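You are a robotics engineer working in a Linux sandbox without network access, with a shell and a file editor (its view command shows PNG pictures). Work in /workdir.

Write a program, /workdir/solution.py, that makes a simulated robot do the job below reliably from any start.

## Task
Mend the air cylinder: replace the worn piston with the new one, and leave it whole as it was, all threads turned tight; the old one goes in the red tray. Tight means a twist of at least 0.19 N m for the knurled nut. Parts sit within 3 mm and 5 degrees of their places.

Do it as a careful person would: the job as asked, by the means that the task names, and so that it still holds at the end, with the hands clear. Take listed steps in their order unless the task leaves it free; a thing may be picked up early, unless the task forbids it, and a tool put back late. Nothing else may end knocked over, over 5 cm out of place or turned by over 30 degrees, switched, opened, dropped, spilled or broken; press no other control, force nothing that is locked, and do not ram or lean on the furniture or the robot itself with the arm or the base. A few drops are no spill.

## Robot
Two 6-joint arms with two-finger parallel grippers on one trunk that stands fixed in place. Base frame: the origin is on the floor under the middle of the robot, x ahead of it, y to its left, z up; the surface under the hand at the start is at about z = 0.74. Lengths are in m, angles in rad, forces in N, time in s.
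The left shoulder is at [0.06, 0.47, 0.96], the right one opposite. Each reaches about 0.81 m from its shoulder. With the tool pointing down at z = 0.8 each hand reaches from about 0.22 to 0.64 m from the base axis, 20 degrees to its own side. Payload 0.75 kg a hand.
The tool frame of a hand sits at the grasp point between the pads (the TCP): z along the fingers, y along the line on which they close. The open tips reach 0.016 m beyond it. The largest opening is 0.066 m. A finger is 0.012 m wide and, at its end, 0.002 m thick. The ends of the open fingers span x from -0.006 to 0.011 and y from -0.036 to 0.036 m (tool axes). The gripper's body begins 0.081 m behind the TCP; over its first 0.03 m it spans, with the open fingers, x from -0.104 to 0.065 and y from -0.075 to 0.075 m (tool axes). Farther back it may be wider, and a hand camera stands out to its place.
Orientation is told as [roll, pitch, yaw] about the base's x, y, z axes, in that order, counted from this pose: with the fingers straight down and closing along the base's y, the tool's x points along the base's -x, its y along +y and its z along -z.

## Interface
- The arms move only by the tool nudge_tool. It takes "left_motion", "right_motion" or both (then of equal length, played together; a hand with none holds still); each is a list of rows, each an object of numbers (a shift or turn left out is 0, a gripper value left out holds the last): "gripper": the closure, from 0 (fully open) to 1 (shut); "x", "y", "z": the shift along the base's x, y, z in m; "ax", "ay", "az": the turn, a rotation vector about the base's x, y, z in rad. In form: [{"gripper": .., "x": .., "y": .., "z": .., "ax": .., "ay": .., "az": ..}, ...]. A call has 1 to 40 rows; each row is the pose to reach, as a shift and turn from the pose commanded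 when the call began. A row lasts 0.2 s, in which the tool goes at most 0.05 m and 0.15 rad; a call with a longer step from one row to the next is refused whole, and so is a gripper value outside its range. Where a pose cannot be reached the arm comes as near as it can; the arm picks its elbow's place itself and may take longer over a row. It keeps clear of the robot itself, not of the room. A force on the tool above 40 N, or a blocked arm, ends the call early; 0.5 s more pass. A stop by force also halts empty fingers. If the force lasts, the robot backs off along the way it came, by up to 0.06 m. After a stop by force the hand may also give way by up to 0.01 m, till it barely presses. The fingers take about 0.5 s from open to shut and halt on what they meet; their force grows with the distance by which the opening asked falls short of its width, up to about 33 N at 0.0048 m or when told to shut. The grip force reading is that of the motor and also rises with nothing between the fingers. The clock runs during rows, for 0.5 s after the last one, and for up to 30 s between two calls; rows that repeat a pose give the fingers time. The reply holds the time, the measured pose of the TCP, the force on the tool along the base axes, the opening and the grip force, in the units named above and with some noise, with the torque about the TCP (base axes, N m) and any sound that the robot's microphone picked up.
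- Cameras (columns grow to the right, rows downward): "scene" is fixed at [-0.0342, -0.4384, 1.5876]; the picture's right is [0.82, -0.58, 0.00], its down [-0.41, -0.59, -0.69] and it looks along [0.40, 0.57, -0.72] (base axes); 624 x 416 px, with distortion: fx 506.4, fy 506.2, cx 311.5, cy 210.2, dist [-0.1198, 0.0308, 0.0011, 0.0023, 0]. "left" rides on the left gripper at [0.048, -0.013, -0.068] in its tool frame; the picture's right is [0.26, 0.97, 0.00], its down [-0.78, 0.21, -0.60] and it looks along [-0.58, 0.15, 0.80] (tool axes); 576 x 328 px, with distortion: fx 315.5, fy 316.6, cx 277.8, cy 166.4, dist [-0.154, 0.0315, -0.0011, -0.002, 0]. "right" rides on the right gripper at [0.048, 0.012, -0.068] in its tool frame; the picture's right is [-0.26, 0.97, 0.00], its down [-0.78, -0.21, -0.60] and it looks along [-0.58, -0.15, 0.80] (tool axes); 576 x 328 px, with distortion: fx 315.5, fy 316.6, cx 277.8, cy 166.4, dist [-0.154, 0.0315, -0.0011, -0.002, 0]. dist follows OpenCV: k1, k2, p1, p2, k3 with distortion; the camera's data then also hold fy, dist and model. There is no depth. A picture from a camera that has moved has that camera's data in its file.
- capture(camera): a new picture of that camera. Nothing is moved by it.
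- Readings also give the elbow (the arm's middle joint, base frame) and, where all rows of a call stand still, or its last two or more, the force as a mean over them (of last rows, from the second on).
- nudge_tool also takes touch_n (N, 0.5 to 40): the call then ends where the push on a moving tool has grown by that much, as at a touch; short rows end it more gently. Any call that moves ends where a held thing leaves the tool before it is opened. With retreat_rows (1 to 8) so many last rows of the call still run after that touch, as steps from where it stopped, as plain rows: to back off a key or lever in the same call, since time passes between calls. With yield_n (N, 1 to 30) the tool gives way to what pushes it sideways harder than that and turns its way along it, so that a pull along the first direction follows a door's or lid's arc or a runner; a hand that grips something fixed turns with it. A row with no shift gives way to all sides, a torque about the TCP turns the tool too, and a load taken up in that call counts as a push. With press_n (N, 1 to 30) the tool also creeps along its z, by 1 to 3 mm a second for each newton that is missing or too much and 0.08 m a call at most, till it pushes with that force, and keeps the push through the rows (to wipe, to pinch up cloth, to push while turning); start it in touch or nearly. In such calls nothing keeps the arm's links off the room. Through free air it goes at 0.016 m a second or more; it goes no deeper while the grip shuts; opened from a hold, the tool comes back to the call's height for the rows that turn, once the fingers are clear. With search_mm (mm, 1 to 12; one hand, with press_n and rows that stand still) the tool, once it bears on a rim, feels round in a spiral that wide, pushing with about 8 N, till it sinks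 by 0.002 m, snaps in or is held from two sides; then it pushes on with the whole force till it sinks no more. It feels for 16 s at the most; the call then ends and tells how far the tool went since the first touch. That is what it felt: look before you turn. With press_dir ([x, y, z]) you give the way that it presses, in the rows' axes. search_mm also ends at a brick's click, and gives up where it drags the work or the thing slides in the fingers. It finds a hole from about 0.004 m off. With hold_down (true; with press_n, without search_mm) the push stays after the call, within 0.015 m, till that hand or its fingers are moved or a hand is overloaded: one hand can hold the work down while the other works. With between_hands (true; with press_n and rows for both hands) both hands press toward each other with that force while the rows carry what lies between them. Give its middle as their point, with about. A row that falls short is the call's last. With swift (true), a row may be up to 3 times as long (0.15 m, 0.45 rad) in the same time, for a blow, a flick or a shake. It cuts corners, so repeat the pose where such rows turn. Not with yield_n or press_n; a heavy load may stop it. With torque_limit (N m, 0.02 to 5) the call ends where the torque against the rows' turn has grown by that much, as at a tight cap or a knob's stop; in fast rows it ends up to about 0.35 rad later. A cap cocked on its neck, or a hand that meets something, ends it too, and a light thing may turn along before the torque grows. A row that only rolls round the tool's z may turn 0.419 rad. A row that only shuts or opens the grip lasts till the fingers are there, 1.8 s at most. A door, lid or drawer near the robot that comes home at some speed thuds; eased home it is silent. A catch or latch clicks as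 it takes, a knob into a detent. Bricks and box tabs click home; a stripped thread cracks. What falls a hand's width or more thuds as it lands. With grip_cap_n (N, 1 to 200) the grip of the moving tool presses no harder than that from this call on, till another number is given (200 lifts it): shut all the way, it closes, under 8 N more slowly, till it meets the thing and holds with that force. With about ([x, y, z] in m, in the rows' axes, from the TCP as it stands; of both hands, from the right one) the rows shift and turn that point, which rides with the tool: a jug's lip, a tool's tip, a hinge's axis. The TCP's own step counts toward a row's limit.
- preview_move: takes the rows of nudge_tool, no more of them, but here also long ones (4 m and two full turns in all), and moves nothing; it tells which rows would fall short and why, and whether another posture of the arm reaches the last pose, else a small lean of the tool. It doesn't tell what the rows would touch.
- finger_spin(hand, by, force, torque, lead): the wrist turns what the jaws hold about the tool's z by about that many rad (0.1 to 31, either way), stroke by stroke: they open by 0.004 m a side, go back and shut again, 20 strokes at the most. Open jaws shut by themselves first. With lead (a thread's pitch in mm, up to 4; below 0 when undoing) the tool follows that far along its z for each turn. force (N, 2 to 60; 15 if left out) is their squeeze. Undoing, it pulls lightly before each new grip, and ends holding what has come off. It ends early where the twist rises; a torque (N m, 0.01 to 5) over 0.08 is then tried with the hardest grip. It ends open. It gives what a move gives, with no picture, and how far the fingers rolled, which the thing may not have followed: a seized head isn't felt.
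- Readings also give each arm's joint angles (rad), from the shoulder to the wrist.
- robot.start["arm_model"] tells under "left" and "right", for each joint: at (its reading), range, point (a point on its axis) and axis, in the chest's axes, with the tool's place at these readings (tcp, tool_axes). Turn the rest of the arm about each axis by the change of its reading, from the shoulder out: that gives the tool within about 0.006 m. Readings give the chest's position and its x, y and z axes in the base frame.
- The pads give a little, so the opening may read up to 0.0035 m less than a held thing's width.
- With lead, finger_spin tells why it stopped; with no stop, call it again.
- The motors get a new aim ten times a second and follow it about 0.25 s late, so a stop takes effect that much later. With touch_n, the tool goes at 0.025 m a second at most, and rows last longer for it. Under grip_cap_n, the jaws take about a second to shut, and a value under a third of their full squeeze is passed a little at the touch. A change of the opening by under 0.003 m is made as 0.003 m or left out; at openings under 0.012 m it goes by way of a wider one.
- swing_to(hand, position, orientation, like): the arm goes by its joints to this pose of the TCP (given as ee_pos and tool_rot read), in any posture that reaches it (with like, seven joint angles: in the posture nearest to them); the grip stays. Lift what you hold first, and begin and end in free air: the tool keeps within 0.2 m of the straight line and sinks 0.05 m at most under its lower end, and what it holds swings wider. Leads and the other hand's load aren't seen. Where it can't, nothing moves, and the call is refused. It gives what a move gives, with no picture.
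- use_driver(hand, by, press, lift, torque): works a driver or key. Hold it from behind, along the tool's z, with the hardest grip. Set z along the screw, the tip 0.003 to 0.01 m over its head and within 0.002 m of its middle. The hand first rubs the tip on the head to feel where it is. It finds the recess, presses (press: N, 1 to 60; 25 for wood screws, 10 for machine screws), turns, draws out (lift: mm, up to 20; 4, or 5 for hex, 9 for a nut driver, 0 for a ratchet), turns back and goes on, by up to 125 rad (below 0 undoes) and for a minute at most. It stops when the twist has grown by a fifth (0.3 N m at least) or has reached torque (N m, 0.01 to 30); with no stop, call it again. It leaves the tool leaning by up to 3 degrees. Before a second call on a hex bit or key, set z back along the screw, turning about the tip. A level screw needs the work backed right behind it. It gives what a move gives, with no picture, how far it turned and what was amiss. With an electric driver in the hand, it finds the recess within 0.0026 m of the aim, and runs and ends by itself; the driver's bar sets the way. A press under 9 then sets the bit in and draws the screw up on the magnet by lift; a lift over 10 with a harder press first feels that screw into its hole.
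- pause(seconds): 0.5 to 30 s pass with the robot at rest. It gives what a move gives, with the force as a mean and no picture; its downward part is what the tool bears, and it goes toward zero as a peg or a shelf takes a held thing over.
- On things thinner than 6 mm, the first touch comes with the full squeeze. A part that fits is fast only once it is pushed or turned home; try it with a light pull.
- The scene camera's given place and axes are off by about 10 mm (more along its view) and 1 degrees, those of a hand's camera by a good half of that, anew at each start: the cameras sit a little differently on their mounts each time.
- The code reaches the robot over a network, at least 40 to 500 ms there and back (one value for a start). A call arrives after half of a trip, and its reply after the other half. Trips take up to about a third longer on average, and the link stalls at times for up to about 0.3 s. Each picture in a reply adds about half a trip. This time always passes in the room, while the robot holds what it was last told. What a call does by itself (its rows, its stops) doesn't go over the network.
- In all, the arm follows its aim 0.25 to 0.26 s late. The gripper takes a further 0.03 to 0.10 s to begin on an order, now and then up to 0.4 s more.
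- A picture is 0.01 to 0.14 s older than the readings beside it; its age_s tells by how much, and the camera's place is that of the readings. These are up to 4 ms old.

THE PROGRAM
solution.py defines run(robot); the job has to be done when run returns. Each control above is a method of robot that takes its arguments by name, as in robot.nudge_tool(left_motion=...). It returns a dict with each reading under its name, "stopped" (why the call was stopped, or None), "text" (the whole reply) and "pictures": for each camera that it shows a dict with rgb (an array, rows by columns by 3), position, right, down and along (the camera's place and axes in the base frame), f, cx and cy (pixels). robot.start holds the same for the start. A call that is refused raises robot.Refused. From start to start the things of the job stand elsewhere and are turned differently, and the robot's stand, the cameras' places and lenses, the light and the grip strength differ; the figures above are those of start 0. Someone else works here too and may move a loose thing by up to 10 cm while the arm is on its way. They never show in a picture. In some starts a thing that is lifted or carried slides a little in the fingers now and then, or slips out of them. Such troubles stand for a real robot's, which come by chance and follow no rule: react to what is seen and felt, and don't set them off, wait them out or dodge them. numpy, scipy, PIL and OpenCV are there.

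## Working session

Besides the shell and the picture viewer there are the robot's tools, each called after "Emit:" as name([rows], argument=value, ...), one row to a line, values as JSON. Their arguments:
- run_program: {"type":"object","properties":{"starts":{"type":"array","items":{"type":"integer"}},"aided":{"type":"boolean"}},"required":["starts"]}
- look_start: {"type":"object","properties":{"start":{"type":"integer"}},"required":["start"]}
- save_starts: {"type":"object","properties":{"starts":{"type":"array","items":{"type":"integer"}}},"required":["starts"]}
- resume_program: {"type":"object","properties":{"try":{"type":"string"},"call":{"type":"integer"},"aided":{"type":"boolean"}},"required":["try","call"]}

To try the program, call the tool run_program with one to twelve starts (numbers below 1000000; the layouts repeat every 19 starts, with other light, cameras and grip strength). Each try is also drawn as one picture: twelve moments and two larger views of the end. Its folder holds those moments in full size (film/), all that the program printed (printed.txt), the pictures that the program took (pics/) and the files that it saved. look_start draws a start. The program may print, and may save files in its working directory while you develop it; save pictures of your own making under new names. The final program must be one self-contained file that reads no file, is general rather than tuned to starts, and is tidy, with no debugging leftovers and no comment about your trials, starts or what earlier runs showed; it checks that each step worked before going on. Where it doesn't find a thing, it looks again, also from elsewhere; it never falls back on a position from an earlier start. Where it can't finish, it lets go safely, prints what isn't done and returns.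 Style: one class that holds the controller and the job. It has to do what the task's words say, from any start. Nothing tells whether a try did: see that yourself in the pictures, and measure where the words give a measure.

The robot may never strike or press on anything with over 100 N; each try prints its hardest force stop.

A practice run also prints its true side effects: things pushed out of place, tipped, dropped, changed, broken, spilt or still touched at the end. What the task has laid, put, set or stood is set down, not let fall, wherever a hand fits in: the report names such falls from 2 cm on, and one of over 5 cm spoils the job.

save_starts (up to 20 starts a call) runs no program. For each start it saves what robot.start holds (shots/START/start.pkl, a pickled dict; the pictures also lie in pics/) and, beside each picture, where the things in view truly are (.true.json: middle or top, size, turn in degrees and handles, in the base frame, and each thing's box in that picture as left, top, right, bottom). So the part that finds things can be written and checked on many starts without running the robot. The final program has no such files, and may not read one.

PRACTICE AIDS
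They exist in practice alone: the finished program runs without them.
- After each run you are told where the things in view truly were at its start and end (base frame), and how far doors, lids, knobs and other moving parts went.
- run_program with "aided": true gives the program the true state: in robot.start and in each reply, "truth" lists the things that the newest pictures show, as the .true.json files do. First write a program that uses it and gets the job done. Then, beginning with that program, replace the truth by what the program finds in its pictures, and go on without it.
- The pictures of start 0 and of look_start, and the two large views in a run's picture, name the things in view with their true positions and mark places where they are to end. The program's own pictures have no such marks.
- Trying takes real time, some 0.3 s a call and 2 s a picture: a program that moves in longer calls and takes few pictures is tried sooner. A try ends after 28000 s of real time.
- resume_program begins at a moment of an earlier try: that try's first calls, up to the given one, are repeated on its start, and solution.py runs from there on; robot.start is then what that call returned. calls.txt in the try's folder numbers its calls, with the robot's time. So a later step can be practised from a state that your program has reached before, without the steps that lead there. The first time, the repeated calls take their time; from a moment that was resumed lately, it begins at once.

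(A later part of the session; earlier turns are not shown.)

```bash
cd /workdir; cat dev/hooks.py; cat dev/t5.py; cat dev/lib.py
```

```text
import sys, pickle, time, os, traceback, copy
np.set_printoptions(precision=4,suppress=True,linewidth=220)
_LOG=open('dev.log','w',buffering=1)
def log(*a): print(*a,file=_LOG)
def mm(v): return np.round(np.asarray(v)*1e3,1)
def overlay(view,items,name,sc=2):
    im=cv2.resize((255*(view.image.clip(0,255)/255.)**.75).astype(np.uint8),None,fx=sc,fy=sc,interpolation=cv2.INTER_CUBIC)
    for (shapes,pose),col in zip(items,((0,255,0),(255,0,255),(0,255,255),(255,255,0))*3):
        e=visible_edges(view,shapes,pose,[i for i in items if i[0] is not shapes])
        for p in project(view,apply(pose,e[:,:3])): cv2.circle(im,tuple(np.round((p+.5)*sc-.5).astype(int).tolist()),1,col,-1)
    cv2.imwrite(name,im[...,::-1])
_fs=fit_standing; _fe=fit_edges; _ft=fit_tray; FITS=[]; EFITS=[]
def fit_standing(*a,**k):
    f=_fs(*a,**k); FITS.append((round(float(f.score),2),f.count)); return f
def fit_edges(*a,**k):
    f=_fe(*a,**k); EFITS.append(f); return f
TN={'nut':'knurled nut','head':'cylinder head'}
def refresh(s):
    for p in s.parts:
        fresh=make_part(p.name,{'nut':NUT,'head':HEAD,'worn piston':WORN_PISTON}.get(p.name,PISTON),p.seat[:3,3])
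        vars(p).update({k:v for k,v in vars(fresh).items() if k not in('pose','seated','dropped','searches') or not hasattr(p,k)})
    s.reserved=[((HEAD if len(q)>2 else PISTON)['shapes'],p) for q,p in s.reserved]
    if s.bench.any(): s.inland=cv2.distanceTransform(cv2.fillConvexPoly(np.zeros(s.bench.shape,np.uint8),cv2.convexHull(cv2.findNonZero(cv2.morphologyEx(s.bench.astype(np.uint8),cv2.MORPH_OPEN,np.ones((9,9))))),1),cv2.DIST_L2,5)*CELL
    for a in s.arms.values(): a.setbacks=getattr(a,'setbacks',0)
    for a in s.arms.values(): a.limits[0,2]=STRAIGHT_ELBOW
class Abort(Exception): pass
class Dev(CylinderRepair):
    n=0; truth=None; shift=None; depth=0
    def call(self,name,**k):
        try: rep=super().call(name,**k)
        except RuntimeError as e: self.n+=1; log('!! REFUSED',name,e); raise
        self.n+=1
        if self.reading['clock']>self.maxclock: log('!! ABORT clock'); raise Abort()
        if rep.get('truth'): self.truth=rep['truth']
        extra=[l for l in rep['text'].split('\n') if not l.startswith(('clock','left_','right_','chest','left joints','right joints','taken','stops so far'))]
        if extra: log('!! #%d t=%s'%(self.n,rep.get('clock')),name,'|',' / '.join(extra)[:230])
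        return rep
    def look(self,camera):
        v=super().look(camera); v.n=self.n
        d={k:x for k,x in vars(v).items() if k not in('image','maps')}
        os.makedirs('caps',exist_ok=True); cv2.imwrite('caps/%04d_%s.png'%(self.n,camera),v.image.round().clip(0,255).astype(np.uint8)[...,::-1])
        d['free']=np.packbits(d['free']); d['truth']=self.truth; d['cyl']=self.cylinder
        d['parts']=[(p.pose,p.seated) for p in self.parts]; d['grips']={h:(a.grip if a.part else None) for h,a in self.arms.items()}
        if camera in HANDS: d['tool']=self.true_pose(camera); d['opening']=self.opening(camera)
        pickle.dump(d,open('caps/%04d_%s.pkl'%(self.n,camera),'wb'))
        return v
    def show(self,h,tag='',ref=None):
        a=self.arms[h]; P=self.true_pose(h); r=self.reading
        ref=np.zeros(3) if ref is None else ref
        log('  #%d'%self.n,h[0],tag,'pos',*mm(P[:3,3]-ref),'| tilt %.2f'%tilt_of(P),'q7 %.2f'%a.angles[5],'| lag',*mm(a.command-self.holding_command(h,a.angles)).round().astype(int),'| F',*r[h+'_ft_force'],'Mz',r[h+'_ft_torque'][2],'| open',r[h+'_opening'],r[h+'_finger_force'])
    def vs(self,part,pose=None):
        pose=part.pose if pose is None else pose
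        if not self.truth or self.cylinder is None: return ''
        if self.shift is None:
            t=[t for t in self.truth if t['name']=='cylinder head' and 'centre' in t]
            if not t: return ''
            self.shift=np.r_[np.array(t[0]['centre'][:2])-self.cylinder[:2,3],0]
        c=apply(pose,(0,0,{'nut':.0085,'head':.001}.get(part.name,.0625)))+self.shift
        t=[t for t in self.truth if t['name']==TN.get(part.name,part.name) and 'centre' in t]
        if not t: return 'truth ?'
        t=min(t,key=lambda t:norm(t['centre']-c)); return 'err %s tilt %.1f/%s'%(mm(c-t['centre']),np.degrees(np.arccos(np.clip(pose[2,2],-1,1))),t['tilt'])
    def rel(self,pose): return None if pose is None else mm(pose[:3,3]-self.cylinder[:3,3])
    def calibrate_camera(self,h):
        EFITS.clear(); r=super().calibrate_camera(h); log('cam',h,round(max(f.score for f in EFITS),2)); return r
    def sight_cylinder(self,view,search=False):
        EFITS.clear(); e=inverse(view.pose)@self.cylinder; r=super().sight_cylinder(view,search)
        f=max(EFITS+[no_fit(e)],key=merit); log('  #%d'%self.n,'sight',view.camera,r,'%.2f'%f.score,f.count,*mm(offset_of(inverse(e)@f.pose))); return r
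    def fit_near(self,view,part):
        FITS.clear(); p=super().fit_near(view,part); log(' #%d'%self.n,'near',part.name,FITS,self.rel(p),self.vs(part,p) if p is not None else 'NONE '+self.vs(part)); return p
    def scan(self,view,part,wrong=(),stances=3):
        FITS.clear(); p=super().scan(view,part,wrong,stances); log(' #%d'%self.n,'scan',view.camera,part.name,FITS,self.rel(p),self.vs(part,p) if p is not None else ''); return p
    def find_tray(self,views):
        super().find_tray(views); log(' #%d'%self.n,'tray',self.rel(self.tray),round(np.degrees(bearing(self.tray[:3,0]))),[(np.round(np.array(t['centre'])-self.cylinder[:3,3]-self.shift,3),t['yaw']) for t in self.truth or [] if t['name']=='red tray' and 'centre' in t and self.shift is not None][:1])
    def locate(self,part,plan):
        t=super().locate(part,plan); log(' #%d'%self.n,'located',part.name,t.hand,'lean %.2f'%t.lean,'home' if t.home else self.rel(t.place)); self.dump('l%d'%self.n); return t
    def measure_grip(self,h):
        EFITS.clear(); a=self.arms[h]; g=a.grip; v=super().measure_grip(h); f=max(EFITS,key=merit)
        log('  #%d'%self.n,'grip',a.part.name,'%.2f'%f.score,f.count,len(EFITS),'contact',mm(apply(a.grip,a.part.contact*UP)),'axis',a.grip[:2,2].round(3),'at',self.rel(a.part.pose),self.vs(a.part),'F',self.reading[h+'_ft_force']); return v
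    def stroke(self,h,nut,s,e,**o):
        try: super().stroke(h,nut,s,e,**o)
        finally: self.show(h,'stroke %.1f h=%.1f'%(e,self.nut_height(nut)*1e3),apply(self.cylinder,nut.seat[:3,3]))
    def rise(self,h,height,speed=0.08,**o):
        P=self.true_pose(h); super().rise(h,height,speed,**o)
        if speed<0.05: self.show(h,'rise %.3f'%height,P[:3,3])
    def twist(self,h):
        t=super().twist(h)
        if self.__dict__.get('tn')!=self.n: self.tn=self.n; self.tw.append('%.2f:%.2f/%.2f'%(self.arms[h].angles[5],t,self.reading[h+'_ft_torque'][2]))
        return t
    def tighten(self,nut,tw):
        self.tw=[]
        try: r=super().tighten(nut,tw); log(' tightened',[n is nut for n in self.nuts].index(True),tw,round(nut.gave,2)); return r
        finally: log('   ',*self.tw)
    inrim=False
    def follow(self,h,poses,**o):
        super().follow(h,poses,**o)
        if self.inrim: p=self.arms[h].part; self.show(h,'rim %d part %s'%(len(poses),mm(p.pose[:3,3]-(self.cylinder@p.seat)[:3,3])),poses[-1][:3,3])
    def pass_rim(self,h,rim,depth,w):
        self.inrim=True; log('  pass_rim',rim,depth)
        try: super().pass_rim(h,rim,depth,w)
        finally: self.inrim=False
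    def set_down(self,h,target,yaw,*a):
        p=self.arms[h].part; rest=self.placing(h,target,yaw)@self.arms[h].grip
        log(' #%d set_down'%self.n,p.name,self.rel(target),'clear',mm(gaps(apply(rest,p.outline),self.obstacles(p)).min())); super().set_down(h,target,yaw,*a)
    def release(self,h):
        p=self.arms[h].part; self.show(h,'release z=%s'%(str(mm(heights_of(p).min()-TABLE))+' tip %.2f'%np.arccos(np.clip(p.pose[2,2],-1,1)))); super().release(h)
    recs=0; maxrecs=12; maxclock=3200
    def recover(self):
        self.recs+=1
        if self.recs>self.maxrecs: log('!! ABORT',sys.exc_info()[1]); raise Abort()
        e=sys.exc_info(); log('!! RECOVER',e[1],'|',' '.join(f.name for f in traceback.extract_tb(e[2]))); super().recover()
    def steps(self):
        def wrap_(k,name,f):
            def g():
                log('== #%d t=%s %s cpu %.0f'%(self.n,self.reading['clock'],name,time.process_time())); self.step=k; self.dump('s%d'%k); f()
            return name,g
        return [wrap_(k,n,f) for k,(n,f) in enumerate(super().steps())][self.first:self.last]
    first=0; last=99
    def dump(self,name):
        d={k:v for k,v in self.__dict__.items() if k not in('robot','reading')}
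        pickle.dump(d,open(name+'.pkl','wb'))
    @classmethod
    def load(cls,robot,path):
        s=cls.__new__(cls); s.__dict__.update(pickle.load(open(path,'rb'))); s.robot=robot; s.reading=robot.start
        refresh(s)
        s.first=s.step
        return s
exec(open('/workdir/dev/lib.py').read())
_fs=fit_standing; FITS=[]
def fit_standing(view,shapes,poses,reach,spread,others=(),pl=lambda p:1.):
    f=_fs(view,shapes,poses,reach,spread,others,pl); FITS.append((round(f.score,2),f.count,round(pl(f.place),2))); return f
def setup(run,n,k):
    s=loadjob(run,k); v=loadcap(run,n)
    for p,(pose,seated) in zip(s.parts,v.parts): p.pose,p.seated=pose,seated
    if v.camera=='scene': v.pose=s.corrections['scene']@v.pose
    return s,v
def truthof(s,v,name):
    return [(mm(np.array(t['centre'])-s.shift-s.cylinder[:3,3]).round().astype(int).tolist(),t['tilt']) for t in (v.truth or []) if t['name']==name and 'centre' in t]
def test(run,ns,idx,name='nut',k=1):
    for n in ns:
        s,v=setup(run,n,k)
        s.shift=pickle.load(open(sorted(glob.glob('/workdir/runs/%s/l*.pkl'%run))[0],'rb'))['shift']
        p=s.parts[idx]; p.dropped=True
        t=time.time(); FITS.clear(); r=s.scan(v,p); t1=time.time()-t
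        d=lambda r:None if r is None else (mm(apply(r,(0,0,.0085 if name=='nut' else .0625))-s.cylinder[:3,3]).round().astype(int).tolist(),round(np.degrees(np.arccos(r[2,2]))))
        print(run,n,v.camera,'belief',d(p.pose),'truth',[t for t in truthof(s,v,{'nut':'knurled nut'}.get(name,name)) if t[1]],'scan %.1fs'%t1,FITS,d(r))
        if v.camera!='scene' and r is not None:
            p.pose=r; t=time.time(); FITS.clear(); r=s.fit_near(v,p); print('    near %.1fs'%(time.time()-t),FITS,d(r))
if sys.argv[0].endswith('t5.py'):
    test('027_start10',[207,211,212,213,217,222,227,234,238,243,250,253,256,260,279,286,307,311,315],2)
    test('027_start15',[148,165,168,169,170,173,187],1)
import pickle,glob,sys,time
exec(''.join(open(f).read() for f in sorted(glob.glob('/workdir/src/*.py'))))
np.set_printoptions(precision=4,suppress=True,linewidth=220)
def mm(v): return np.round(np.asarray(v)*1e3,1)
def loadcap(run,n):
    f=glob.glob('/workdir/runs/%s/caps/%04d_*.pkl'%(run,n))[0]
    d=pickle.load(open(f,'rb')); im=cv2.imread(f[:-3]+'png')[...,::-1].astype(np.float32)
    v=Record(**d); v.image=np.ascontiguousarray(im); v.maps=None
    v.free=np.unpackbits(d['free'])[:im.shape[0]*im.shape[1]].reshape(im.shape[:2]).copy()
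    return v
def loadjob(run,k):
    s=CylinderRepair.__new__(CylinderRepair); s.__dict__.update(pickle.load(open('/workdir/runs/%s/%s.pkl'%(run,k if isinstance(k,str) else 's%d'%k),'rb')))
    refresh(s)
    return s
def overlay(view,items,name=None,sc=2):
    im=cv2.resize((255*(view.image.clip(0,255)/255.)**.75).astype(np.uint8),None,fx=sc,fy=sc,interpolation=cv2.INTER_CUBIC)
    for (shapes,pose),col in zip(items,((0,255,0),(255,0,255),(0,255,255),(255,255,0))*3):
        e=visible_edges(view,shapes,pose,[i for i in items if i[0] is not shapes])
        for p in project(view,apply(pose,e[:,:3])): cv2.circle(im,tuple(np.round((p+.5)*sc-.5).astype(int).tolist()),1,col,-1)
    if name: cv2.imwrite(name,im[...,::-1])
    return im
def grid(ims,cols,name):
    h=max(i.shape[0] for i in ims); w=max(i.shape[1] for i in ims)
    out=np.zeros((h*((len(ims)+cols-1)//cols),w*cols,3),np.uint8)
    for k,i in enumerate(ims): out[k//cols*h:k//cols*h+i.shape[0],k%cols*w:k%cols*w+i.shape[1]]=i
    cv2.imwrite(name,out[...,::-1])
def refresh(s):
    for p in s.parts:
        fresh=make_part(p.name,{'nut':NUT,'head':HEAD,'worn piston':WORN_PISTON}.get(p.name,PISTON),p.seat[:3,3])
        vars(p).update({k:v for k,v in vars(fresh).items() if k not in('pose','seated','dropped','searches') or not hasattr(p,k)})
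    s.reserved=[((HEAD if len(q)>2 else PISTON)['shapes'],p) for q,p in s.reserved]
    if s.bench.any(): s.inland=cv2.distanceTransform(cv2.fillConvexPoly(np.zeros(s.bench.shape,np.uint8),cv2.convexHull(cv2.findNonZero(cv2.morphologyEx(s.bench.astype(np.uint8),cv2.MORPH_OPEN,np.ones((9,9))))),1),cv2.DIST_L2,5)*CELL
    for a in s.arms.values(): a.setbacks=getattr(a,'setbacks',0)
    for a in s.arms.values(): a.limits[0,2]=STRAIGHT_ELBOW
```

```bash
cd /workdir; sed -n 150,192p runs/037_start158/dev.log | cut -c1-200; echo; for d in runs/037_start*; do echo $d; awk '/running on the nuts/{f=1} /tightening/{f=0} f&&/rim 5|rim /{r=$0} f&&/stroke/&&r{print substr(r,1,60), "||", substr($0,1,52); r=""}' $d/dev.log; done | cut -c1-130
```

```text
  #379 r rim 26 part [ 1.4  1.2 20.4] pos 1.6 0.9 0.4 | tilt 0.60 q7 0.20 | lag 3 -6 5 -7 4 -38 | F -0.2 1.2 -5.5 Mz -0.48 | open 0.0346 31.1
  pass_rim 0.007 0.01
  #380 r rim 9 part [1.5 1.4 1.5] pos 1.7 1.2 4.5 | tilt 0.60 q7 0.20 | lag 2 7 10 -6 -9 -32 | F -3.8 -4.4 2.7 Mz -0.57 | open 0.0346 31.5
  #380 r release z=82.0 tip 0.02 pos 432.3 -11.2 858.0 | tilt 0.60 q7 0.20 | lag 2 7 10 -6 -9 -32 | F -3.8 -4.4 2.7 Mz -0.57 | open 0.0346 31.5
  #385 sight right False 0.68 15 0.2 -0.5 -0.2 0.1 0.3 -0.3
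 #385 near head [(0.97, 76), (0.44, 47), (0.26, 38), (0.24, 42)] [-0.2 -0.3  0.3] err [-0.2 -0.3  0.3] tilt 0.5/0
 #385 located head right lean 0.50 [1.4 1.4 1.5]
== #385 t=979.8 running on the nuts cpu 122
 #389 near nut [(0.85, 52), (0.33, 25), (0.43, 38), (0.34, 29), (0.29, 23), (0.55, 34), (0.43, 29), (0.35, 29), (0.36, 24), (0.28, 23), (0.0, 0), (0.0, 0), (0.0, 0)] [ -11.7 -149.6  -98.1] err [ 0.3 -
 #389 located nut right lean 0.00 home
  #392 r rise 0.030 pos 0.1 -0.0 28.0 | tilt 0.00 q7 0.51 | lag 0 -8 1 0 1 -2 | F 0.0 0.5 -1.4 Mz 0.0 | open 0.0234 32.6
  #393 grip nut 0.68 41 19 contact [ 3.2 -0.   5.9] axis [0.    0.003] at [ -11.7 -149.6  -68.9] err [ 0.3 -0.6  0.6] tilt 0.2/1 F [0.0, 0.5, -1.4]
  #397 grip nut 0.73 43 19 contact [3.2 0.  5.7] axis [-0.041 -0.   ] at [ -38.3 -105.9   33.3] err [-0.1 -0.6  0.8] tilt 2.4/1 F [-0.4, -0.6, -0.5]
  #397 sight right True 0.77 130 0.6 0.2 -0.0 0.4 -0.3 2.1
  #399 grip nut 0.75 45 7 contact [ 3.2 -0.1  6. ] axis [0.004 0.   ] at [-37.1 -37.8  22.6] err [-0.4 -1.1  0.1] tilt 2.6/3 F [-1.5, -2.2, -0.8]
  #399 sight right True 0.78 216 -0.2 -0.4 0.3 -2.6 3.2 4.1
  pass_rim 0.014 0.007500000000000001
  #401 r rim 5 part [ 0.2 -0.5  7.8] pos 0.2 -0.5 1.3 | tilt 0.00 q7 0.01 | lag 2 7 -1 -1 0 2 | F -3.1 -3.6 0.3 Mz 0.01 | open 0.0234 33.4
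  #405 r stroke 2.9 h=6.3 pos 0.1 0.1 25.3 | tilt 0.01 q7 2.89 | lag 0 11 2 1 -4 6 | F -1.0 -0.7 5.1 Mz 0.0 | open 0.024 33.1
  #409 r stroke 2.9 h=5.2 pos -0.1 -0.5 24.0 | tilt 0.00 q7 2.89 | lag 0 4 0 0 -1 9 | F 0.6 -0.1 -0.4 Mz 0.0 | open 0.024 32.5
  #413 r stroke 2.9 h=4.0 pos -0.1 0.0 22.6 | tilt 0.00 q7 2.89 | lag 1 4 -1 -2 2 11 | F 0.4 0.0 -0.2 Mz 0.03 | open 0.0237 32.9
  #417 r stroke 2.9 h=2.9 pos 0.3 0.5 22.7 | tilt 0.00 q7 2.89 | lag 0 3 2 -1 2 8 | F 0.4 1.8 -0.1 Mz 0.01 | open 0.0237 33.5
  #421 r stroke 2.9 h=1.7 pos 0.2 0.5 22.9 | tilt 0.00 q7 2.90 | lag 0 4 2 -1 2 5 | F 2.6 1.9 -0.1 Mz 0.04 | open 0.0237 33.1
  #425 r stroke 2.9 h=0.6 pos -0.2 -0.8 22.6 | tilt 0.00 q7 2.89 | lag 0 6 -3 -1 1 11 | F 0.1 0.9 0.9 Mz 0.03 | open 0.0234 33.2
  #431 sight right True 0.81 270 0.1 -0.4 0.2 -2.0 1.8 2.8
 #431 near nut [(0.95, 57), (0.95, 57), (0.95, 57), (0.32, 19), (0.33, 20)] [-38.2 -38.5   0.6] err [-0.2 -0.5  0.1] tilt 0.2/0
 #431 located nut right lean 0.00 [-38.1 -37.9   0.6]
 #439 near nut [(0.87, 54), (0.33, 24), (0.37, 31), (0.36, 32), (0.35, 26), (0.35, 22), (0.34, 27), (0.35, 22), (0.55, 34), (0.39, 32), (0.0, 0), (0.0, 0), (0.0, 0)] [-42.3 269.3 -98.4] err [-0.3  0.3
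 #439 located nut left lean 0.04 home
  #442 l rise 0.030 pos 0.9 -0.4 28.9 | tilt 0.04 q7 -0.08 | lag 0 -4 -3 0 11 2 | F 1.7 -0.4 -1.0 Mz -0.01 | open 0.0234 33.7
  #443 grip nut 0.71 42 19 contact [ 2.8 -0.1  6.7] axis [-0.033 -0.004] at [-41.  269.  -68.8] err [-0.1  0.  -0.3] tilt 0.7/1 F [1.7, -0.4, -1.0]
  #447 grip nut 0.77 46 19 contact [ 2.7 -0.   6.9] axis [-0.046 -0.017] at [ 37.1 106.1  31.1] err [-0.9 -0.1 -0.4] tilt 1.2/1 F [-2.8, 1.9, -1.2]
  #447 sight left True 0.80 95 -0.8 -0.1 -0.5 -2.4 1.9 1.2
  #449 grip nut 0.73 43 19 contact [ 2.7 -0.1  6.8] axis [-0.049 -0.017] at [38.7 37.5 22.5] err [-0.3 -0.5  1. ] tilt 0.1/1 F [-0.7, 0.8, -0.8]
  #449 sight left True 0.71 60 0.2 0.1 1.0 -2.4 3.6 3.2
  pass_rim 0.014 0.007500000000000001
  #451 l rim 5 part [-0.3  0.3  7.7] pos -0.3 0.4 1.2 | tilt 0.05 q7 -0.07 | lag 1 3 -8 -2 3 -1 | F -5.1 4.3 -7.4 Mz 0.0 | open 0.0234 32.8
  #456 l stroke 2.9 h=6.3 pos -0.2 -3.1 30.7 | tilt 0.05 q7 2.89 | lag -2 11 7 -4 -1 7 | F -3.7 4.1 1.4 Mz -0.03 | open 0.0237 33.3
!! #457 t=1164.7 nudge_tool | heard: thud
!! #460 t=1172.3 nudge_tool | stopped in row 4 (left hand): the torque grew by the amount asked; the commanded pose is now the measured one
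  #461 l stroke 2.9 h=6.3 pos -0.3 0.4 24.1 | tilt 0.03 q7 -2.69 | lag 0 1 -2 -1 2 5 | F 1.8 -1.5 -0.8 Mz 0.04 | open 0.007 33.0
!! RECOVER the fingers came off a nut | persist attempt run_on stroke stroke
  #469 sight left False 0.84 58 -0.2 0.7 -0.5 2.0 1.6 1.4

runs/037_start152
  #370 r rim 5 part [ 0.1 -0.9  8.3] pos 0.1 -1.0 1.8 | tilt ||   #374 r stroke 2.9 h=6.3 pos 0.3 -0.5 24.0 | tilt 0
  #418 r rim 7 part [ 0.5 -0.3  7.9] pos 0.4 -0.4 1.5 | tilt ||   #423 r stroke 2.9 h=6.3 pos 0.2 -0.7 22.0 | tilt 0
runs/037_start153
  #469 r rim 5 part [-0.3 -0.4  7.3] pos -0.3 -0.3 0.8 | til ||   #473 r stroke 2.9 h=6.3 pos 0.9 1.4 24.7 | tilt 0.
  #546 r rim 4 part [0.8 1.2 9.9] pos 0.7 1.1 3.4 | tilt 0.1 ||   #550 r stroke 2.9 h=6.3 pos -1.1 -0.7 26.3 | tilt 
  #602 r rim 5 part [-0.7 -0.1  8.3] pos -0.6 -0.1 1.7 | til ||   #606 r stroke 2.9 h=6.3 pos 0.0 0.6 23.1 | tilt 0.
  #648 r rim 5 part [-0.4  0.1  7.8] pos -0.3 0.1 1.3 | tilt ||   #652 r stroke 2.9 h=6.3 pos 0.0 0.2 23.6 | tilt 0.
runs/037_start154
  #382 r rim 5 part [ 0.2 -0.5  8.1] pos 0.2 -0.4 1.6 | tilt ||   #386 r stroke 2.9 h=6.3 pos 0.2 -0.7 25.2 | tilt 0
  #430 r rim 5 part [-0.6 -0.4  8.3] pos -0.5 -0.4 1.8 | til ||   #434 r stroke 2.9 h=6.3 pos -0.1 0.6 25.0 | tilt 0
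  #478 r rim 5 part [-0.3 -0.4  7.8] pos -0.3 -0.4 1.3 | til ||   #482 r stroke 2.9 h=6.3 pos 0.4 1.9 24.5 | tilt 0.
  #524 r rim 6 part [-0.  -0.4  8.1] pos -0.0 -0.4 1.6 | til ||   #528 r stroke 2.9 h=6.3 pos 0.4 0.5 25.6 | tilt 0.
runs/037_start156
  #379 l rim 6 part [-0.6  0.6  7.6] pos -0.6 0.6 1.1 | tilt ||   #383 l stroke 2.9 h=6.3 pos -0.9 0.5 21.9 | tilt 0
  #427 l rim 5 part [-0.2  0.6  7.8] pos -0.1 0.5 1.3 | tilt ||   #431 l stroke 2.9 h=6.3 pos 0.6 -0.3 23.0 | tilt 0
  #473 l rim 6 part [-0.7  0.4  7.6] pos -0.6 0.3 1.1 | tilt ||   #477 l stroke 2.9 h=6.3 pos -0.4 0.3 24.7 | tilt 0
  #522 r rim 5 part [-0.  -0.7  8.3] pos -0.1 -0.7 1.8 | til ||   #526 r stroke 2.9 h=6.3 pos -0.7 -1.1 28.8 | tilt 
runs/037_start158
  #401 r rim 5 part [ 0.2 -0.5  7.8] pos 0.2 -0.5 1.3 | tilt ||   #405 r stroke 2.9 h=6.3 pos 0.1 0.1 25.3 | tilt 0.
  #451 l rim 5 part [-0.3  0.3  7.7] pos -0.3 0.4 1.2 | tilt ||   #456 l stroke 2.9 h=6.3 pos -0.2 -3.1 30.7 | tilt 
runs/037_start160
  #414 r rim 5 part [-0.4 -0.5  7.9] pos -0.3 -0.5 1.4 | til ||   #418 r stroke 2.9 h=6.3 pos 0.2 0.6 24.8 | tilt 0.
  #460 r rim 3 part [0.1 0.5 7.8] pos 0.1 0.4 1.3 | tilt 0.0 ||   #465 r stroke 2.9 h=6.3 pos -0.2 0.3 27.3 | tilt 0
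  #515 r rim 4 part [-0.6 -0.5  7.8] pos -0.6 -0.4 1.3 | til ||   #519 r stroke 2.9 h=6.3 pos -0.7 -0.1 22.1 | tilt 
  #561 r rim 4 part [-0.3 -0.8  7.5] pos -0.2 -0.7 1.0 | til ||   #565 r stroke 2.9 h=6.3 pos -0.2 -0.4 24.4 | tilt 
runs/037_start161
  #424 r rim 5 part [-0.2 -0.9  8.2] pos -0.1 -0.9 1.7 | til ||   #428 r stroke 2.9 h=6.3 pos 0.2 0.3 25.1 | tilt 0.
  #473 r rim 5 part [-0.2 -1.1  7.6] pos -0.1 -1.0 1.1 | til ||   #477 r stroke 2.9 h=6.3 pos 0.0 0.1 25.7 | tilt 0.
  #519 r rim 5 part [-0.4 -0.9  7.7] pos -0.3 -0.9 1.2 | til ||   #523 r stroke 2.9 h=6.3 pos 0.4 0.7 24.5 | tilt 0.
  #569 l rim 7 part [-0.3  0.9  8.5] pos -0.3 0.8 2.0 | tilt ||   #573 l stroke 2.9 h=6.3 pos -2.1 2.9 30.1 | tilt 0
  #664 l rim 26 part [-0.2  0.4  8.7] pos -0.2 0.5 2.2 | til ||   #669 l stroke 2.9 h=6.3 pos -1.0 1.7 24.9 | tilt 0
runs/037_start163
  #389 r rim 4 part [-0.3  0.1  8. ] pos -0.4 0.1 1.5 | tilt ||   #393 r stroke 2.9 h=6.3 pos -0.2 0.1 25.4 | tilt 0
  #436 r rim 26 part [0.2 0.2 7.5] pos 0.2 0.2 1.0 | tilt 0. ||   #440 r stroke 2.9 h=6.3 pos -0.1 0.9 24.4 | tilt 0
  #482 r rim 5 part [ 0.  -0.1  7.6] pos 0.1 -0.1 1.1 | tilt ||   #486 r stroke 2.9 h=6.3 pos 0.4 0.6 25.0 | tilt 0.
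  #528 r rim 4 part [-0.4  0.   7.8] pos -0.4 0.0 1.3 | tilt ||   #533 r stroke 2.9 h=6.3 pos 0.1 0.7 26.4 | tilt 0.
runs/037_start164
  #422 r rim 5 part [-0.  -1.   8.4] pos 0.0 -0.9 1.9 | tilt ||   #426 r stroke 2.9 h=6.3 pos 0.6 0.7 24.2 | tilt 0.
  #474 r rim 7 part [-0.4 -0.5  8.1] pos -0.3 -0.5 1.6 | til ||   #478 r stroke 2.9 h=6.3 pos -0.5 -0.9 23.9 | tilt 
  #522 r rim 6 part [-0.3 -0.8  7.9] pos -0.3 -0.8 1.4 | til ||   #526 r stroke 2.9 h=6.3 pos 0.4 -0.3 25.3 | tilt 0
  #568 r rim 6 part [-0.3 -0.8  8.5] pos -0.3 -0.8 2.0 | til ||   #572 r stroke 2.9 h=6.3 pos 0.4 0.1 24.4 | tilt 0.
runs/037_start165
  #506 r rim 26 part [0.4 0.5 8.4] pos 0.4 0.5 2.0 | tilt 0. ||   #510 r stroke 2.9 h=6.3 pos -0.1 0.9 23.5 | tilt 0
  #553 r rim 6 part [-0.3  0.1  8.1] pos -0.3 0.1 1.6 | tilt ||   #557 r stroke 2.9 h=6.3 pos -0.3 0.4 24.6 | tilt 0
  #601 r rim 6 part [-0.5 -0.3  8.3] pos -0.5 -0.3 1.8 | til ||   #605 r stroke 2.9 h=6.3 pos -0.2 0.6 24.9 | tilt 0
  #647 r rim 5 part [-0.2 -0.2  7.8] pos -0.1 -0.2 1.3 | til ||   #651 r stroke 2.9 h=6.3 pos -0.4 -0.4 24.4 | tilt 
runs/037_start168
  #391 r rim 6 part [-0.2 -0.1  7.8] pos -0.2 -0.1 1.3 | til ||   #395 r stroke 2.9 h=6.3 pos 0.2 1.0 25.1 | tilt 0.
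  #441 l rim 4 part [0.  0.  7.5] pos 0.1 -0.1 1.0 | tilt 0. ||   #445 l stroke 2.9 h=6.3 pos 0.1 0.4 24.6 | tilt 0.
  #489 l rim 5 part [-0.3  0.   7.7] pos -0.3 -0.0 1.1 | til ||   #493 l stroke 2.9 h=6.3 pos 0.1 -0.4 25.0 | tilt 0
  #540 r rim 3 part [-0.2 -0.3  7.8] pos -0.2 -0.4 1.3 | til ||   #544 r stroke 2.9 h=6.3 pos 0.1 0.4 23.8 | tilt 0.
runs/037_start170
  #408 r rim 26 part [0.2 0.2 8.7] pos 0.2 0.1 2.2 | tilt 0. ||   #412 r stroke 2.9 h=6.3 pos 0.3 0.6 24.6 | tilt 0.
  #454 r rim 5 part [-0.1 -0.   7.6] pos -0.2 -0.1 1.1 | til ||   #458 r stroke 2.9 h=6.3 pos -0.7 -0.6 24.6 | tilt 
  #502 r rim 4 part [-0.6 -0.4  8.2] pos -0.5 -0.4 1.7 | til ||   #506 r stroke 2.9 h=6.3 pos -0.3 -0.5 27.0 | tilt 
  #548 r rim 5 part [-0.1 -0.3  7.4] pos 0.1 -0.2 0.9 | tilt ||   #552 r stroke 2.9 h=6.3 pos 0.3 0.5 23.1 | tilt 0.
```

```bash
cd /workdir; ls runs/037_start158 | grep -v pkl; grep -n '^ *45[0-8]\b' runs/037_start158/calls.txt | cut -c1-300; echo; sed -n '/#569 l rim/,+25p' runs/037_start161/dev.log | cut -c1-220
```

```text
calls.txt
caps
dev.log
film
film.png
pics
printed.txt
solution.py
450:450 1147.3 s nudge_tool
451:451 1149.8 s nudge_tool
452:452 1152.1 s nudge_tool
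453:453 1154.5 s nudge_tool
454:454 1156.5 s nudge_tool
455:455 1158.3 s nudge_tool
456:456 1162.5 s nudge_tool
457:457 1164.7 s nudge_tool
458:458 1168.5 s nudge_tool

  #569 l rim 7 part [-0.3  0.9  8.5] pos -0.3 0.8 2.0 | tilt 0.23 q7 -0.02 | lag 0 9 -4 2 -3 2 | F -2.2 1.7 -2.0 Mz -0.04 | open 0.0238 33.3
  #573 l stroke 2.9 h=6.3 pos -2.1 2.9 30.1 | tilt 0.21 q7 2.90 | lag 1 13 -4 0 -12 2 | F -1.8 1.3 2.9 Mz 0.01 | open 0.0232 33.0
  #577 l stroke 2.9 h=5.2 pos -0.0 1.1 30.6 | tilt 0.22 q7 2.89 | lag 1 7 -3 2 3 10 | F -0.4 0.2 -0.3 Mz -0.02 | open 0.0234 33.3
  #581 l stroke 2.9 h=4.0 pos -0.6 0.9 24.4 | tilt 0.22 q7 2.89 | lag 1 -9 8 -4 -1 10 | F 1.9 -1.5 -4.2 Mz 0.05 | open 0.0234 33.2
  #586 l stroke 2.9 h=2.9 pos 0.1 0.7 22.8 | tilt 0.22 q7 2.89 | lag 1 -3 4 -1 6 12 | F 3.5 -4.2 3.4 Mz 0.03 | open 0.0232 33.1
  #590 l stroke 2.9 h=1.7 pos -1.8 2.3 26.8 | tilt 0.21 q7 2.89 | lag 0 5 -9 0 1 7 | F -1.7 2.8 -0.4 Mz 0.01 | open 0.0236 32.8
!! #596 t=1384.0 nudge_tool | stopped in row 7 (left hand): the torque grew by the amount asked; the commanded pose is now the measured one
  #597 l stroke 2.9 h=1.4 pos -0.5 1.3 20.0 | tilt 0.22 q7 -1.29 | lag 0 4 -9 0 8 12 | F 3.4 -4.2 4.8 Mz 0.05 | open 0.0238 33.0
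  #601 l stroke 2.3 h=0.5 pos -1.3 2.1 26.7 | tilt 0.21 q7 2.30 | lag 1 0 7 1 -10 6 | F -3.1 3.9 -1.0 Mz 0.02 | open 0.0244 33.0
  #607 sight left False 0.74 40 -0.0 -0.6 0.9 0.4 -0.7 -1.9
 #607 near nut [(0.94, 58), (0.94, 58), (0.94, 58), (0.94, 58), (0.21, 13)] [37.4 38.7  3.9] err [-0.6  0.7  1.4] tilt 0.1/0
 #607 located nut left lean 0.22 [37.2 38.8  0.5]
  #609 sight left False 0.84 37 -0.2 -0.5 0.4 1.3 -0.5 -0.7
 #609 near nut [(0.92, 56), (0.89, 54), (0.9, 55), (0.9, 55), (0.24, 15)] [37.3 38.7  3.5] err [-0.7  0.6  1. ] tilt 0.3/0
 #609 located nut left lean 0.22 home
  #613 l stroke -2.9 h=4.6 pos -2.1 3.2 29.4 | tilt 0.21 q7 -2.89 | lag 1 6 -8 -1 -6 -12 | F -3.2 4.9 2.3 Mz -0.05 | open 0.0236 32.7
  #619 l stroke -2.9 h=5.8 pos -1.2 1.7 31.8 | tilt 0.22 q7 -2.89 | lag 0 7 -4 3 -2 -9 | F -0.3 0.0 1.5 Mz -0.01 | open 0.0234 32.7
  #623 l stroke -2.9 h=6.9 pos -0.7 1.0 23.8 | tilt 0.22 q7 -2.88 | lag -1 4 -20 2 21 -14 | F 2.9 -4.5 -0.5 Mz -0.04 | open 0.0232 32.6
  #628 l stroke -2.9 h=7.5 pos -1.1 1.7 29.4 | tilt 0.22 q7 -2.89 | lag 0 11 -9 0 2 -5 | F -1.0 2.1 3.4 Mz -0.01 | open 0.0236 33.2
  #629 l rise 0.015 pos -0.5 0.2 0.5 | tilt 0.21 q7 -2.90 | lag 0 -8 -26 -2 26 5 | F 7.6 -9.2 -13.4 Mz 0.01 | open 0.0234 32.6
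  #634 l stroke -2.9 h=7.5 pos 0.4 0.4 35.5 | tilt 0.23 q7 -2.89 | lag 2 9 0 -2 3 -6 | F 1.3 -1.9 0.2 Mz -0.01 | open 0.0234 33.3
  #635 l rise 0.015 pos -1.1 0.3 16.7 | tilt 0.23 q7 -2.90 | lag 0 16 -20 -3 8 2 | F -2.7 2.9 -1.3 Mz -0.02 | open 0.0234 33.3
  #637 grip nut 0.58 30 19 contact [-4.   1.7 12.6] axis [ 0.372 -0.077] at [ 31.9 109.4  35. ] err [-6.2  4.4 -6.7] tilt 9.2/9 F [1.2, -1.8, -0.7]
 #639 set_down nut [-73.  156.8 -98. ] clear 28.4
  #644 grip nut 0.52 28 19 contact [-2.5  1.5 10.7] axis [ 0.294 -0.07 ] at [-73.7 157.4 -59.5] err [-1.3 -0.5 -5.1] tilt 6.3/15 F [0.8, -0.8, -0.6]
  #645 l release z=-2.6 tip 0.07 pos 381.9 79.8 760.3 | tilt 0.30 q7 -0.41 | lag 4 2 0 2 2 2 | F 0.2 -0.3 -0.7 Mz -0.02 | open 0.0234 33.4
```

```bash
cd /workdir; cat > /tmp/st.py <<'E'
import glob,re,numpy as np
rows=[]
for f in sorted(glob.glob('/workdir/runs/03[0-7]_start*/dev.log')):
    L=open(f).read().split('\n'); ph=None; rim=None; k=0
    for i,l in enumerate(L):
        if l.startswith('=='): ph=l
        if ph and 'running on' in ph:
            m=re.search(r'#(\d+) (\w) rim \d+ part \[(.*?)\].*F (\S+) (\S+) (\S+)',l)
            if m: rim=m; k=0
            m=re.search(r'#(\d+) (\w) stroke (\S+) h=(\S+) pos (\S+) (\S+) (\S+) \| tilt (\S+).*F (\S+) (\S+) (\S+)',l)
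            if m and rim and float(m[3])>0:
                k+=1
                if k==1:
                    x,y,z=map(float,m.group(5,6,7))
                    nxt=[q[:60] for q in L[i+1:i+4] if q.startswith('!!')]
                    rows.append((f.split('/')[3],m[1],m[2],x,y,z,float(m[8]),int(m[1])-int(rim[1]),rim.group(3,4,5,6),nxt))
print(len(rows))
z=np.array([r[5] for r in rows]); print(np.percentile(z,[5,25,50,75,90,95]))
for r in rows:
    if r[5]>27.5 or np.hypot(r[3],r[4])>2.2 or r[9]: print(*r)
E
python3 /tmp/st.py
```

```text
272
[22.655 23.9   24.65  25.2   26.    26.89 ]
030_start1 717 r -5.4 -2.0 26.5 0.09 5 ('0.2 0.2 8.2', '0.3', '0.7', '1.4') ['!! RECOVER the right arm was held up | persist attempt run_o']
030_start1 745 r 12.4 -14.7 26.2 0.12 6 ('-0.6 -0.3  7.7', '0.9', '0.9', '8.0') ['!! RECOVER the fingers came off a nut | persist attempt run_']
030_start16 505 l -0.2 0.1 27.7 0.03 6 ('-0.4  0.1  7.9', '2.8', '-2.8', '1.6') []
030_start9 552 r -14.8 4.1 36.8 0.05 3 (' 0.2 -0.5  8.3', '-2.2', '-2.9', '4.9') ['!! RECOVER the right wrist was held up | persist attempt run']
032_start1 457 r -0.9 0.4 27.1 0.11 4 ('0.1 1.4 8.1', '-1.4', '0.3', '-1.1') ['!! #470 t=1106.6 nudge_tool | stopped in row 5 (right hand):']
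032_start11 507 r 0.3 2.2 24.6 0.01 4 ('0.3 0.6 7.7', '0.1', '0.9', '0.7') []
033_start103 463 r -0.8 -0.5 24.2 0.06 4 ('-0.3 -0.2  8. ', '-1.8', '-1.6', '-0.6') ['!! #469 t=1012.3 nudge_tool | stopped in row 11 (right hand)', '!! #476 t=1027.2 nudge_tool | stopped in row 11 (right hand)']
035_start145 563 l -4.1 3.8 31.9 0.58 6 ('0.  0.2 7.8', '3.1', '-3.4', '0.6') ['!! #568 t=1307.6 nudge_tool | stopped in row 3 (left hand): ', '!! #573 t=1314.9 nudge_tool | stopped in row 3 (left hand): ']
035_start149 443 l 0.3 -0.4 28.1 0.04 5 ('-0.6  0.4  7.8', '-2.3', '3.2', '-6.4') ['!! #453 t=1074.8 nudge_tool | stopped in row 4 (left hand): ']
037_start156 526 r -0.7 -1.1 28.8 0.19 4 ('-0.  -0.7  8.3', '3.8', '2.5', '-0.6') []
037_start158 456 l -0.2 -3.1 30.7 0.05 5 ('-0.3  0.3  7.7', '-5.1', '4.3', '-7.4') ['!! #457 t=1164.7 nudge_tool | heard: thud', '!! #460 t=1172.3 nudge_tool | stopped in row 4 (left hand): ']
037_start161 573 l -2.1 2.9 30.1 0.21 4 ('-0.3  0.9  8.5', '-2.2', '1.7', '-2.0') []
```

```bash
cd /workdir; cat > solution.py <<'E'
def run(robot):
    r=robot.start
    print({k:r[k] for k in r if k.startswith('left_')})
    robot.capture(camera='left')
    robot.capture(camera='right')
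E
cat dev/ed.py; cat /tmp/mk.py; cat /tmp/fz.py; cat /tmp/ff.py; cat dev/mock.py
```

```text
def sub(p,old,new):
    s=open(p).read(); assert s.count(old)>=1,(p,old); open(p,'w').write(s.replace(old,new))
def cut(p,a,b,new):
    s=open(p).read(); i=s.index(a); k=s.index(b,i+1); open(p,'w').write(s[:i]+new+s[k:])
A,B,C,D,J,H=['/workdir/'+f for f in ('src/a_geom.py','src/b_vision.py','src/c_parts.py','src/d_ctrl.py','src/e_job.py','dev/hooks.py')]
exec(open('/workdir/dev/mock.py').read())
import pickle
for l in map(int,sys.argv[1:]):
    s,r=trial(l,0); print(*[m for m in s.msgs if m.startswith('!!')][:6],sep='\n')
    pickle.dump((s.track,s.cylinder,s.tray),open('/tmp/track%d.pkl'%l,'wb'))
exec(open('/workdir/dev/mock.py').read())
a,b=int(sys.argv[1]),int(sys.argv[2])
for seed in range(a,b):
    rng=np.random.default_rng(seed); drops=tuple(sorted(set(rng.integers(1,17,3).tolist())))
    try:
        s,r=trial(seed%19,seed,drops)
        for m in [m for m in s.msgs if m.startswith('!!')][:4]: print('    ',m,flush=True)
    except Exception as e: print('CRASH',seed,traceback.format_exc()[-600:],flush=True)
exec(open('/workdir/dev/mock.py').read())
def load(seed):
    s=Mock.__new__(Mock); vars(s).update(pickle.load(open('/tmp/fail%d.pkl'%seed,'rb'))); return s
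if __name__=='__main__':
  for seed in (1007,1013,1019,1079,1060):
    s=load(seed); nut=[n for n in s.nuts if n.dropped][0]; things=s.obstacles(nut)
    print(seed,s.rel(nut.pose),nut.pose[:3,2].round(2),s.cylinder[:2,3].round(3))
    for h in HANDS:
        s.arms[h].setbacks=0; out=[]
        for p in s.other_grasps(h,nut):
            g=gaps(apply(p,nut.hand[4:]),things).min(); g0=gaps(apply(p,nut.hand),things).min()
            if g>-.004: out.append('%d/%d y%.1f t%.1f %s'%(g*1e3,g0*1e3,wrap(yaw_of(p)-s.outward(h,p[:3,3])),tilt_of(p),'R' if s.can_reach(h,p) else '-'))
        print('  ',h,len(out),out[:7])
exec(open('/workdir/dev/lib.py').read())
import traceback, copy
class Abort(Exception): pass
RUNS={0:'027_start0',1:'027_start1',2:'027_start2',3:'027_start3',4:'027_start4',5:'026_start5',7:'027_start7',10:'027_start10',11:'027_start11',13:'027_start13',15:'027_start15',17:'027_start17',18:'027_start18'}
for f in sorted(glob.glob('/workdir/runs/03*_start*/s1.pkl')+glob.glob('/workdir/runs/04*_start*/s1.pkl')):
    RUNS[int(f.split('start')[-1].split('/')[0])%19]=f.split('/')[-2]
CAM=loadcap('027_start10',207)
class Mock(CylinderRepair):
    verbose=False
    def setup(s,layout,seed,drops=()):
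        s.__dict__.update({k:v for k,v in vars(loadjob(RUNS[layout],1)).items()})
        s.rng=np.random.default_rng(seed); s.clock=0; s.n=0; s.msgs=[]; s.recs=0; s.drops=list(drops); s.picks=0; s.spots=[]; s.track=[]
        s.reading={'left_ft_force':[0,0,0],'right_ft_force':[0,0,0],'left_ft_torque':[0,0,0],'right_ft_torque':[0,0,0],'left_opening':.066,'right_opening':.066}
        s.true={id(p):p.pose.copy() for p in s.parts}; s.held={h:None for h in HANDS}; s.fuse=None
        s.reserved=[]
        s.reserve_places()
        return s
    def say(s,*a):
        s.msgs.append(' '.join(str(x) for x in a))
        if s.verbose: print('t=%d'%s.clock,*a)
    def rel(s,p): return mm(p[:3,3]-s.cylinder[:3,3]).round().astype(int).tolist()
    def read_pose(s,h): return forward(s.arms[h],s.arms[h].angles)[0]
    def anchor(s,h): a=s.arms[h]; a.command=s.holding_command(h,a.angles); s.clock+=1.5
    def things(s,but=None):
        return [('cyl',(BODY,s.cylinder)),('tray',(TRAY,s.tray))]+[(p.name,(p.shapes,s.true[id(p)])) for p in s.parts if p is not but]
    def fall(s,p):
        P=s.true[id(p)]; T=[t for n,t in s.things(p)]
        for k in range(3000):
            st=p.stances[s.rng.choice(len(p.stances),p={4:[.15,.55,.1,.2],1:[1],3:[.6,.4,0],2:[1,0]}[len(p.stances)])][0]
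            xy=P[:2,3]+s.rng.normal(size=2)*(.03 if p.name=='nut' else .008)*(1+k/100)
            z=TABLE
            if np.abs(xy-s.cylinder[:2,3]).max()<.045 and p.name=='nut': z=s.cylinder[2,3]
            if p.name!='nut' and apart(P,s.cylinder)<.005: s.true[id(p)]=s.cylinder@p.seat; return
            yaw=s.rng.uniform(0,6.3) if p is not s.head else bearing(P[:3,0])+s.rng.normal()*.15
            Q=resting(p,np.r_[xy,z],turn(yaw*UP)@turn((0,st,0)))
            if gaps(apply(Q,p.outline)+.001*UP,T).min()>0 and gaps(apply(Q,[p.contact*UP]),T).min()>.007 and s.inland[cell_of(np.r_[xy,0])]>.012: s.true[id(p)]=Q; return
    def come_to_rest(s,p):
        P=s.true[id(p)]
        if s.height_on_seat(p,P)<np.inf: s.true[id(p)]=raised(s.cylinder@p.seat,THREAD if p.name=='nut' else 0); return
        t=np.arccos(np.clip(P[2,2],-1,1))
        st=(0 if t<.6 else np.pi if t>2.4 else np.pi/2) if p.name=='nut' else 0 if t<.75 else 1.865
        ax=np.cross(UP,P[:3,2]); R=turn((st-t)*ax/max(norm(ax),1e-9))@P[:3,:3]
        low=apply(P,p.outline)[:,2].min()
        if low>TABLE+.012: s.say('!! released high',p.name,mm(low-TABLE))
        at=apply(P,p.contact*UP) if p.name=='nut' or st else P[:3,3]
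        s.true[id(p)]=resting(p,np.r_[at[:2],TABLE+TRAY_FLOOR*(apart(P,s.tray)<.05)],R)
    def send(s,h,commands,opening=None,**o):
        a=s.arms[h]; a.parked=False; s.n+=1; s.clock+=.8+.2*len(commands)+.6*(opening is not None); stopped=False
        if s.clock>3500: raise Abort('clock')
        if len(commands)+(opening is not None)>40: s.say('!! too many rows')
        if opening is not None:
            if opening>0:
                if s.held[h]:
                    p=s.held[h][0]; s.held[h]=None; s.come_to_rest(p); s.fuse=None
                s.reading[h+'_opening']=min(opening,.066)
            elif not s.held[h]:
                tool=s.true_pose(h); s.reading[h+'_opening']=0
                for p in s.parts:
                    c=apply(inverse(tool)@s.true[id(p)],p.contact*UP)
                    if p.width>s.reading[h+'_opening'] and abs(c[1])<.01 and abs(c[0]-.003)<.012 and -.02<c[2]<.018:
                        s.reading[h+'_opening']=p.width
                        if not (p.name=='nut' and s.height_on_seat(p,s.true[id(p)])<np.inf): s.held[h]=(p,inverse(tool)@s.true[id(p)])
        if a.part and not s.held[h] and s.reading[h+'_opening']>0: s.true[id(a.part)]=a.part.pose.copy(); s.held[h]=(a.part,a.grip.copy())
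        if not a.part and s.held[h] and s.held[h][0].name=='nut' and s.height_on_seat(s.held[h][0])<.009: p=s.held[h][0]; s.held[h]=None; s.come_to_rest(p)
        worst={}
        for k,c in enumerate(commands):
            way=pose_error(forward(a,c)[0],forward(a,a.command)[0])
            if norm(way[:3])>.05 or (norm(way[3:])>.15 and np.abs(c-a.command)[:5].max()>.03): s.say('!! long row',way)
            q=c-(s.holding_command(h,c)-c); fr=FRICTION+FRICTION_BY_MOMENT*s.moment(h,forward(a,q)[0],a.load); q=np.clip(a.angles,q-fr,q+fr)
            if meets_platform(shifted(forward(a,q)[0],(.008,0,0))): s.say('!! platform',h,s.where()); stopped=True; break
            a.angles=q; a.command=c; tool=s.true_pose(h)
            if s.held[h]: s.true[id(s.held[h][0])]=tool@s.held[h][1]; s.track.append((s.held[h][0].name,s.true[id(s.held[h][0])][:3,3]-s.cylinder[:3,3]))
            if tool[2,3]<.95 and (k%2==0 or k==len(commands)-1):
                pts=apply(tool,hand_points(s.reading[h+'_opening']+.002)); but=s.held[h][0] if s.held[h] else None
                for n,t in s.things(but):
                    if norm(t[1][:2,3]-tool[:2,3])<.3:
                        worst[n]=min(worst.get(n,1),gaps(pts,[t]).min())
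                        if but and apart(s.true[id(but)],s.cylinder@but.seat)>.006: worst['load-'+n]=min(worst.get('load-'+n,1),gaps(apply(s.true[id(but)],but.outline),[t]).min()+.002)
                worst['table']=min(worst.get('table',1),pts[:,2].min()-TABLE+.002)
            if s.fuse is not None and s.held[h]:
                s.fuse-=1
                if s.fuse<0:
                    p=s.held[h][0]; at=s.rel(s.true[id(p)]); s.held[h]=None; s.fall(p); s.fuse=None; s.reading[h+'_opening']=0; stopped=True
                    s.say('-- slip',p.name,at,'->',s.rel(s.true[id(p)]),round(np.degrees(np.arccos(np.clip(s.true[id(p)][2,2],-1,1))))); break
        for n,g in worst.items():
            if g<-.002: s.say('!! touch',h,n,mm(g),s.where())
        if a.part: a.part.pose=s.true_pose(h)@a.grip
        if stopped: s.anchor(h)
        if a.part and not s.holds(h,a.part):
            part,a.part,a.load=a.part,None,0.; s.note_fall(part); raise RuntimeError('the %s slipped'%part.name)
        return not stopped
    def where(s): return ' '.join(f.name for f in traceback.extract_stack() if f.filename=='<string>' and f.name not in('follow','move','attempt','persist','bring','cross'))[-60:]
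    def look(s,c): s.clock+=.6; return Record(camera=c,pose=s.camera_pose(c) if c in HANDS else None)
    def overview(s): return [s.look('scene')]+[s.look(h) for h in HANDS if s.arms[h].parked]
    def sees(s,v,p):
        if v.camera=='scene': return s.rng.random()<.5
        w=copy.copy(CAM); w.free=np.ones_like(CAM.free); add_fingers(w,s.mount(v.camera),s.opening(v.camera)); B=inverse(v.pose)
        E=visible_edges(w,p.shapes[p.sunk*(s.height_on_seat(p,s.true[id(p)])<1):],B@s.true[id(p)],[(sh,B@P) for n,(sh,P) in s.things(p)])
        return len(E)>(36 if p.name=='nut' else 45) and apply(B@s.true[id(p)],E[:,:3])[:,2].min()>0
    def sight_cylinder(s,v,search=False): return True
    def fit_near(s,v,p):
        if p.name=='nut' and s.height_on_seat(p,s.true[id(p)])<np.inf and s.height_on_seat(p)<np.inf: s.true[id(p)]=p.pose.copy()
        ok=norm(s.true[id(p)][:2,3]-p.pose[:2,3])<.025 and s.sees(v,p)
        if not ok: s.say('  not near',p.name,s.rel(p.pose),'seen' if s.sees(v,p) else 'unseen')
        return s.true[id(p)].copy() if ok else None
    def scan(s,v,p,wrong=(),stances=3): return s.true[id(p)].copy() if s.sees(v,p) else None
    def watch(s): s.clock+=3
    def find_tray(s,views): s.clock+=1
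    def measure_grip(s,h): s.clock+=1; return s.look(h)
    def twist(s,h): return .31
    def pick(s,h,p,lean):
        s.picks+=1
        s.fuse=None
        if s.picks in s.drops: s.fuse=int(s.rng.integers(2,55))
        s.say('pick',p.name,h,'lean %.2f'%lean,s.rel(p.pose),round(np.degrees(np.arccos(np.clip(p.pose[2,2],-1,1))))); super().pick(h,p,lean)
    def set_down(s,h,place,yaw,*a,**k): s.spots.append((s.arms[h].part.shapes,place)); s.say('   down',s.rel(place),'swing %.1f'%wrap(yaw-s.outward(h,place[:3,3]))); super().set_down(h,place,yaw,*a,**k)
    def recover(s):
        s.recs+=1; s.say('-- recover' if 'slipped' in str(sys.exc_info()[1]) else '!! recover',sys.exc_info()[1],' '.join(f.name for f in traceback.extract_tb(sys.exc_info()[2]))[-70:])
        if s.recs>14: raise Abort('recs')
        super().recover()
    def go(s,first=1,last=7):
        try:
            for n,f in s.steps()[first:last]: f()
            return 'ok'
        except (RuntimeError,Abort) as e: return 'FAIL %s'%e
def trial(layout,seed,drops=(),verbose=False,last=7):
    s=Mock.__new__(Mock).setup(layout,seed,drops); s.verbose=verbose; t=time.time(); r=s.go(1,last)
    print('== layout',layout,'seed',seed,'drops',drops,r,'clock %d'%s.clock,'picks',s.picks,'cpu %.0f'%(time.time()-t),flush=True)
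    return s,r
if sys.argv[0].endswith('mock.py'):
    for l in map(int,sys.argv[1:]): trial(l,0,verbose=True)
```

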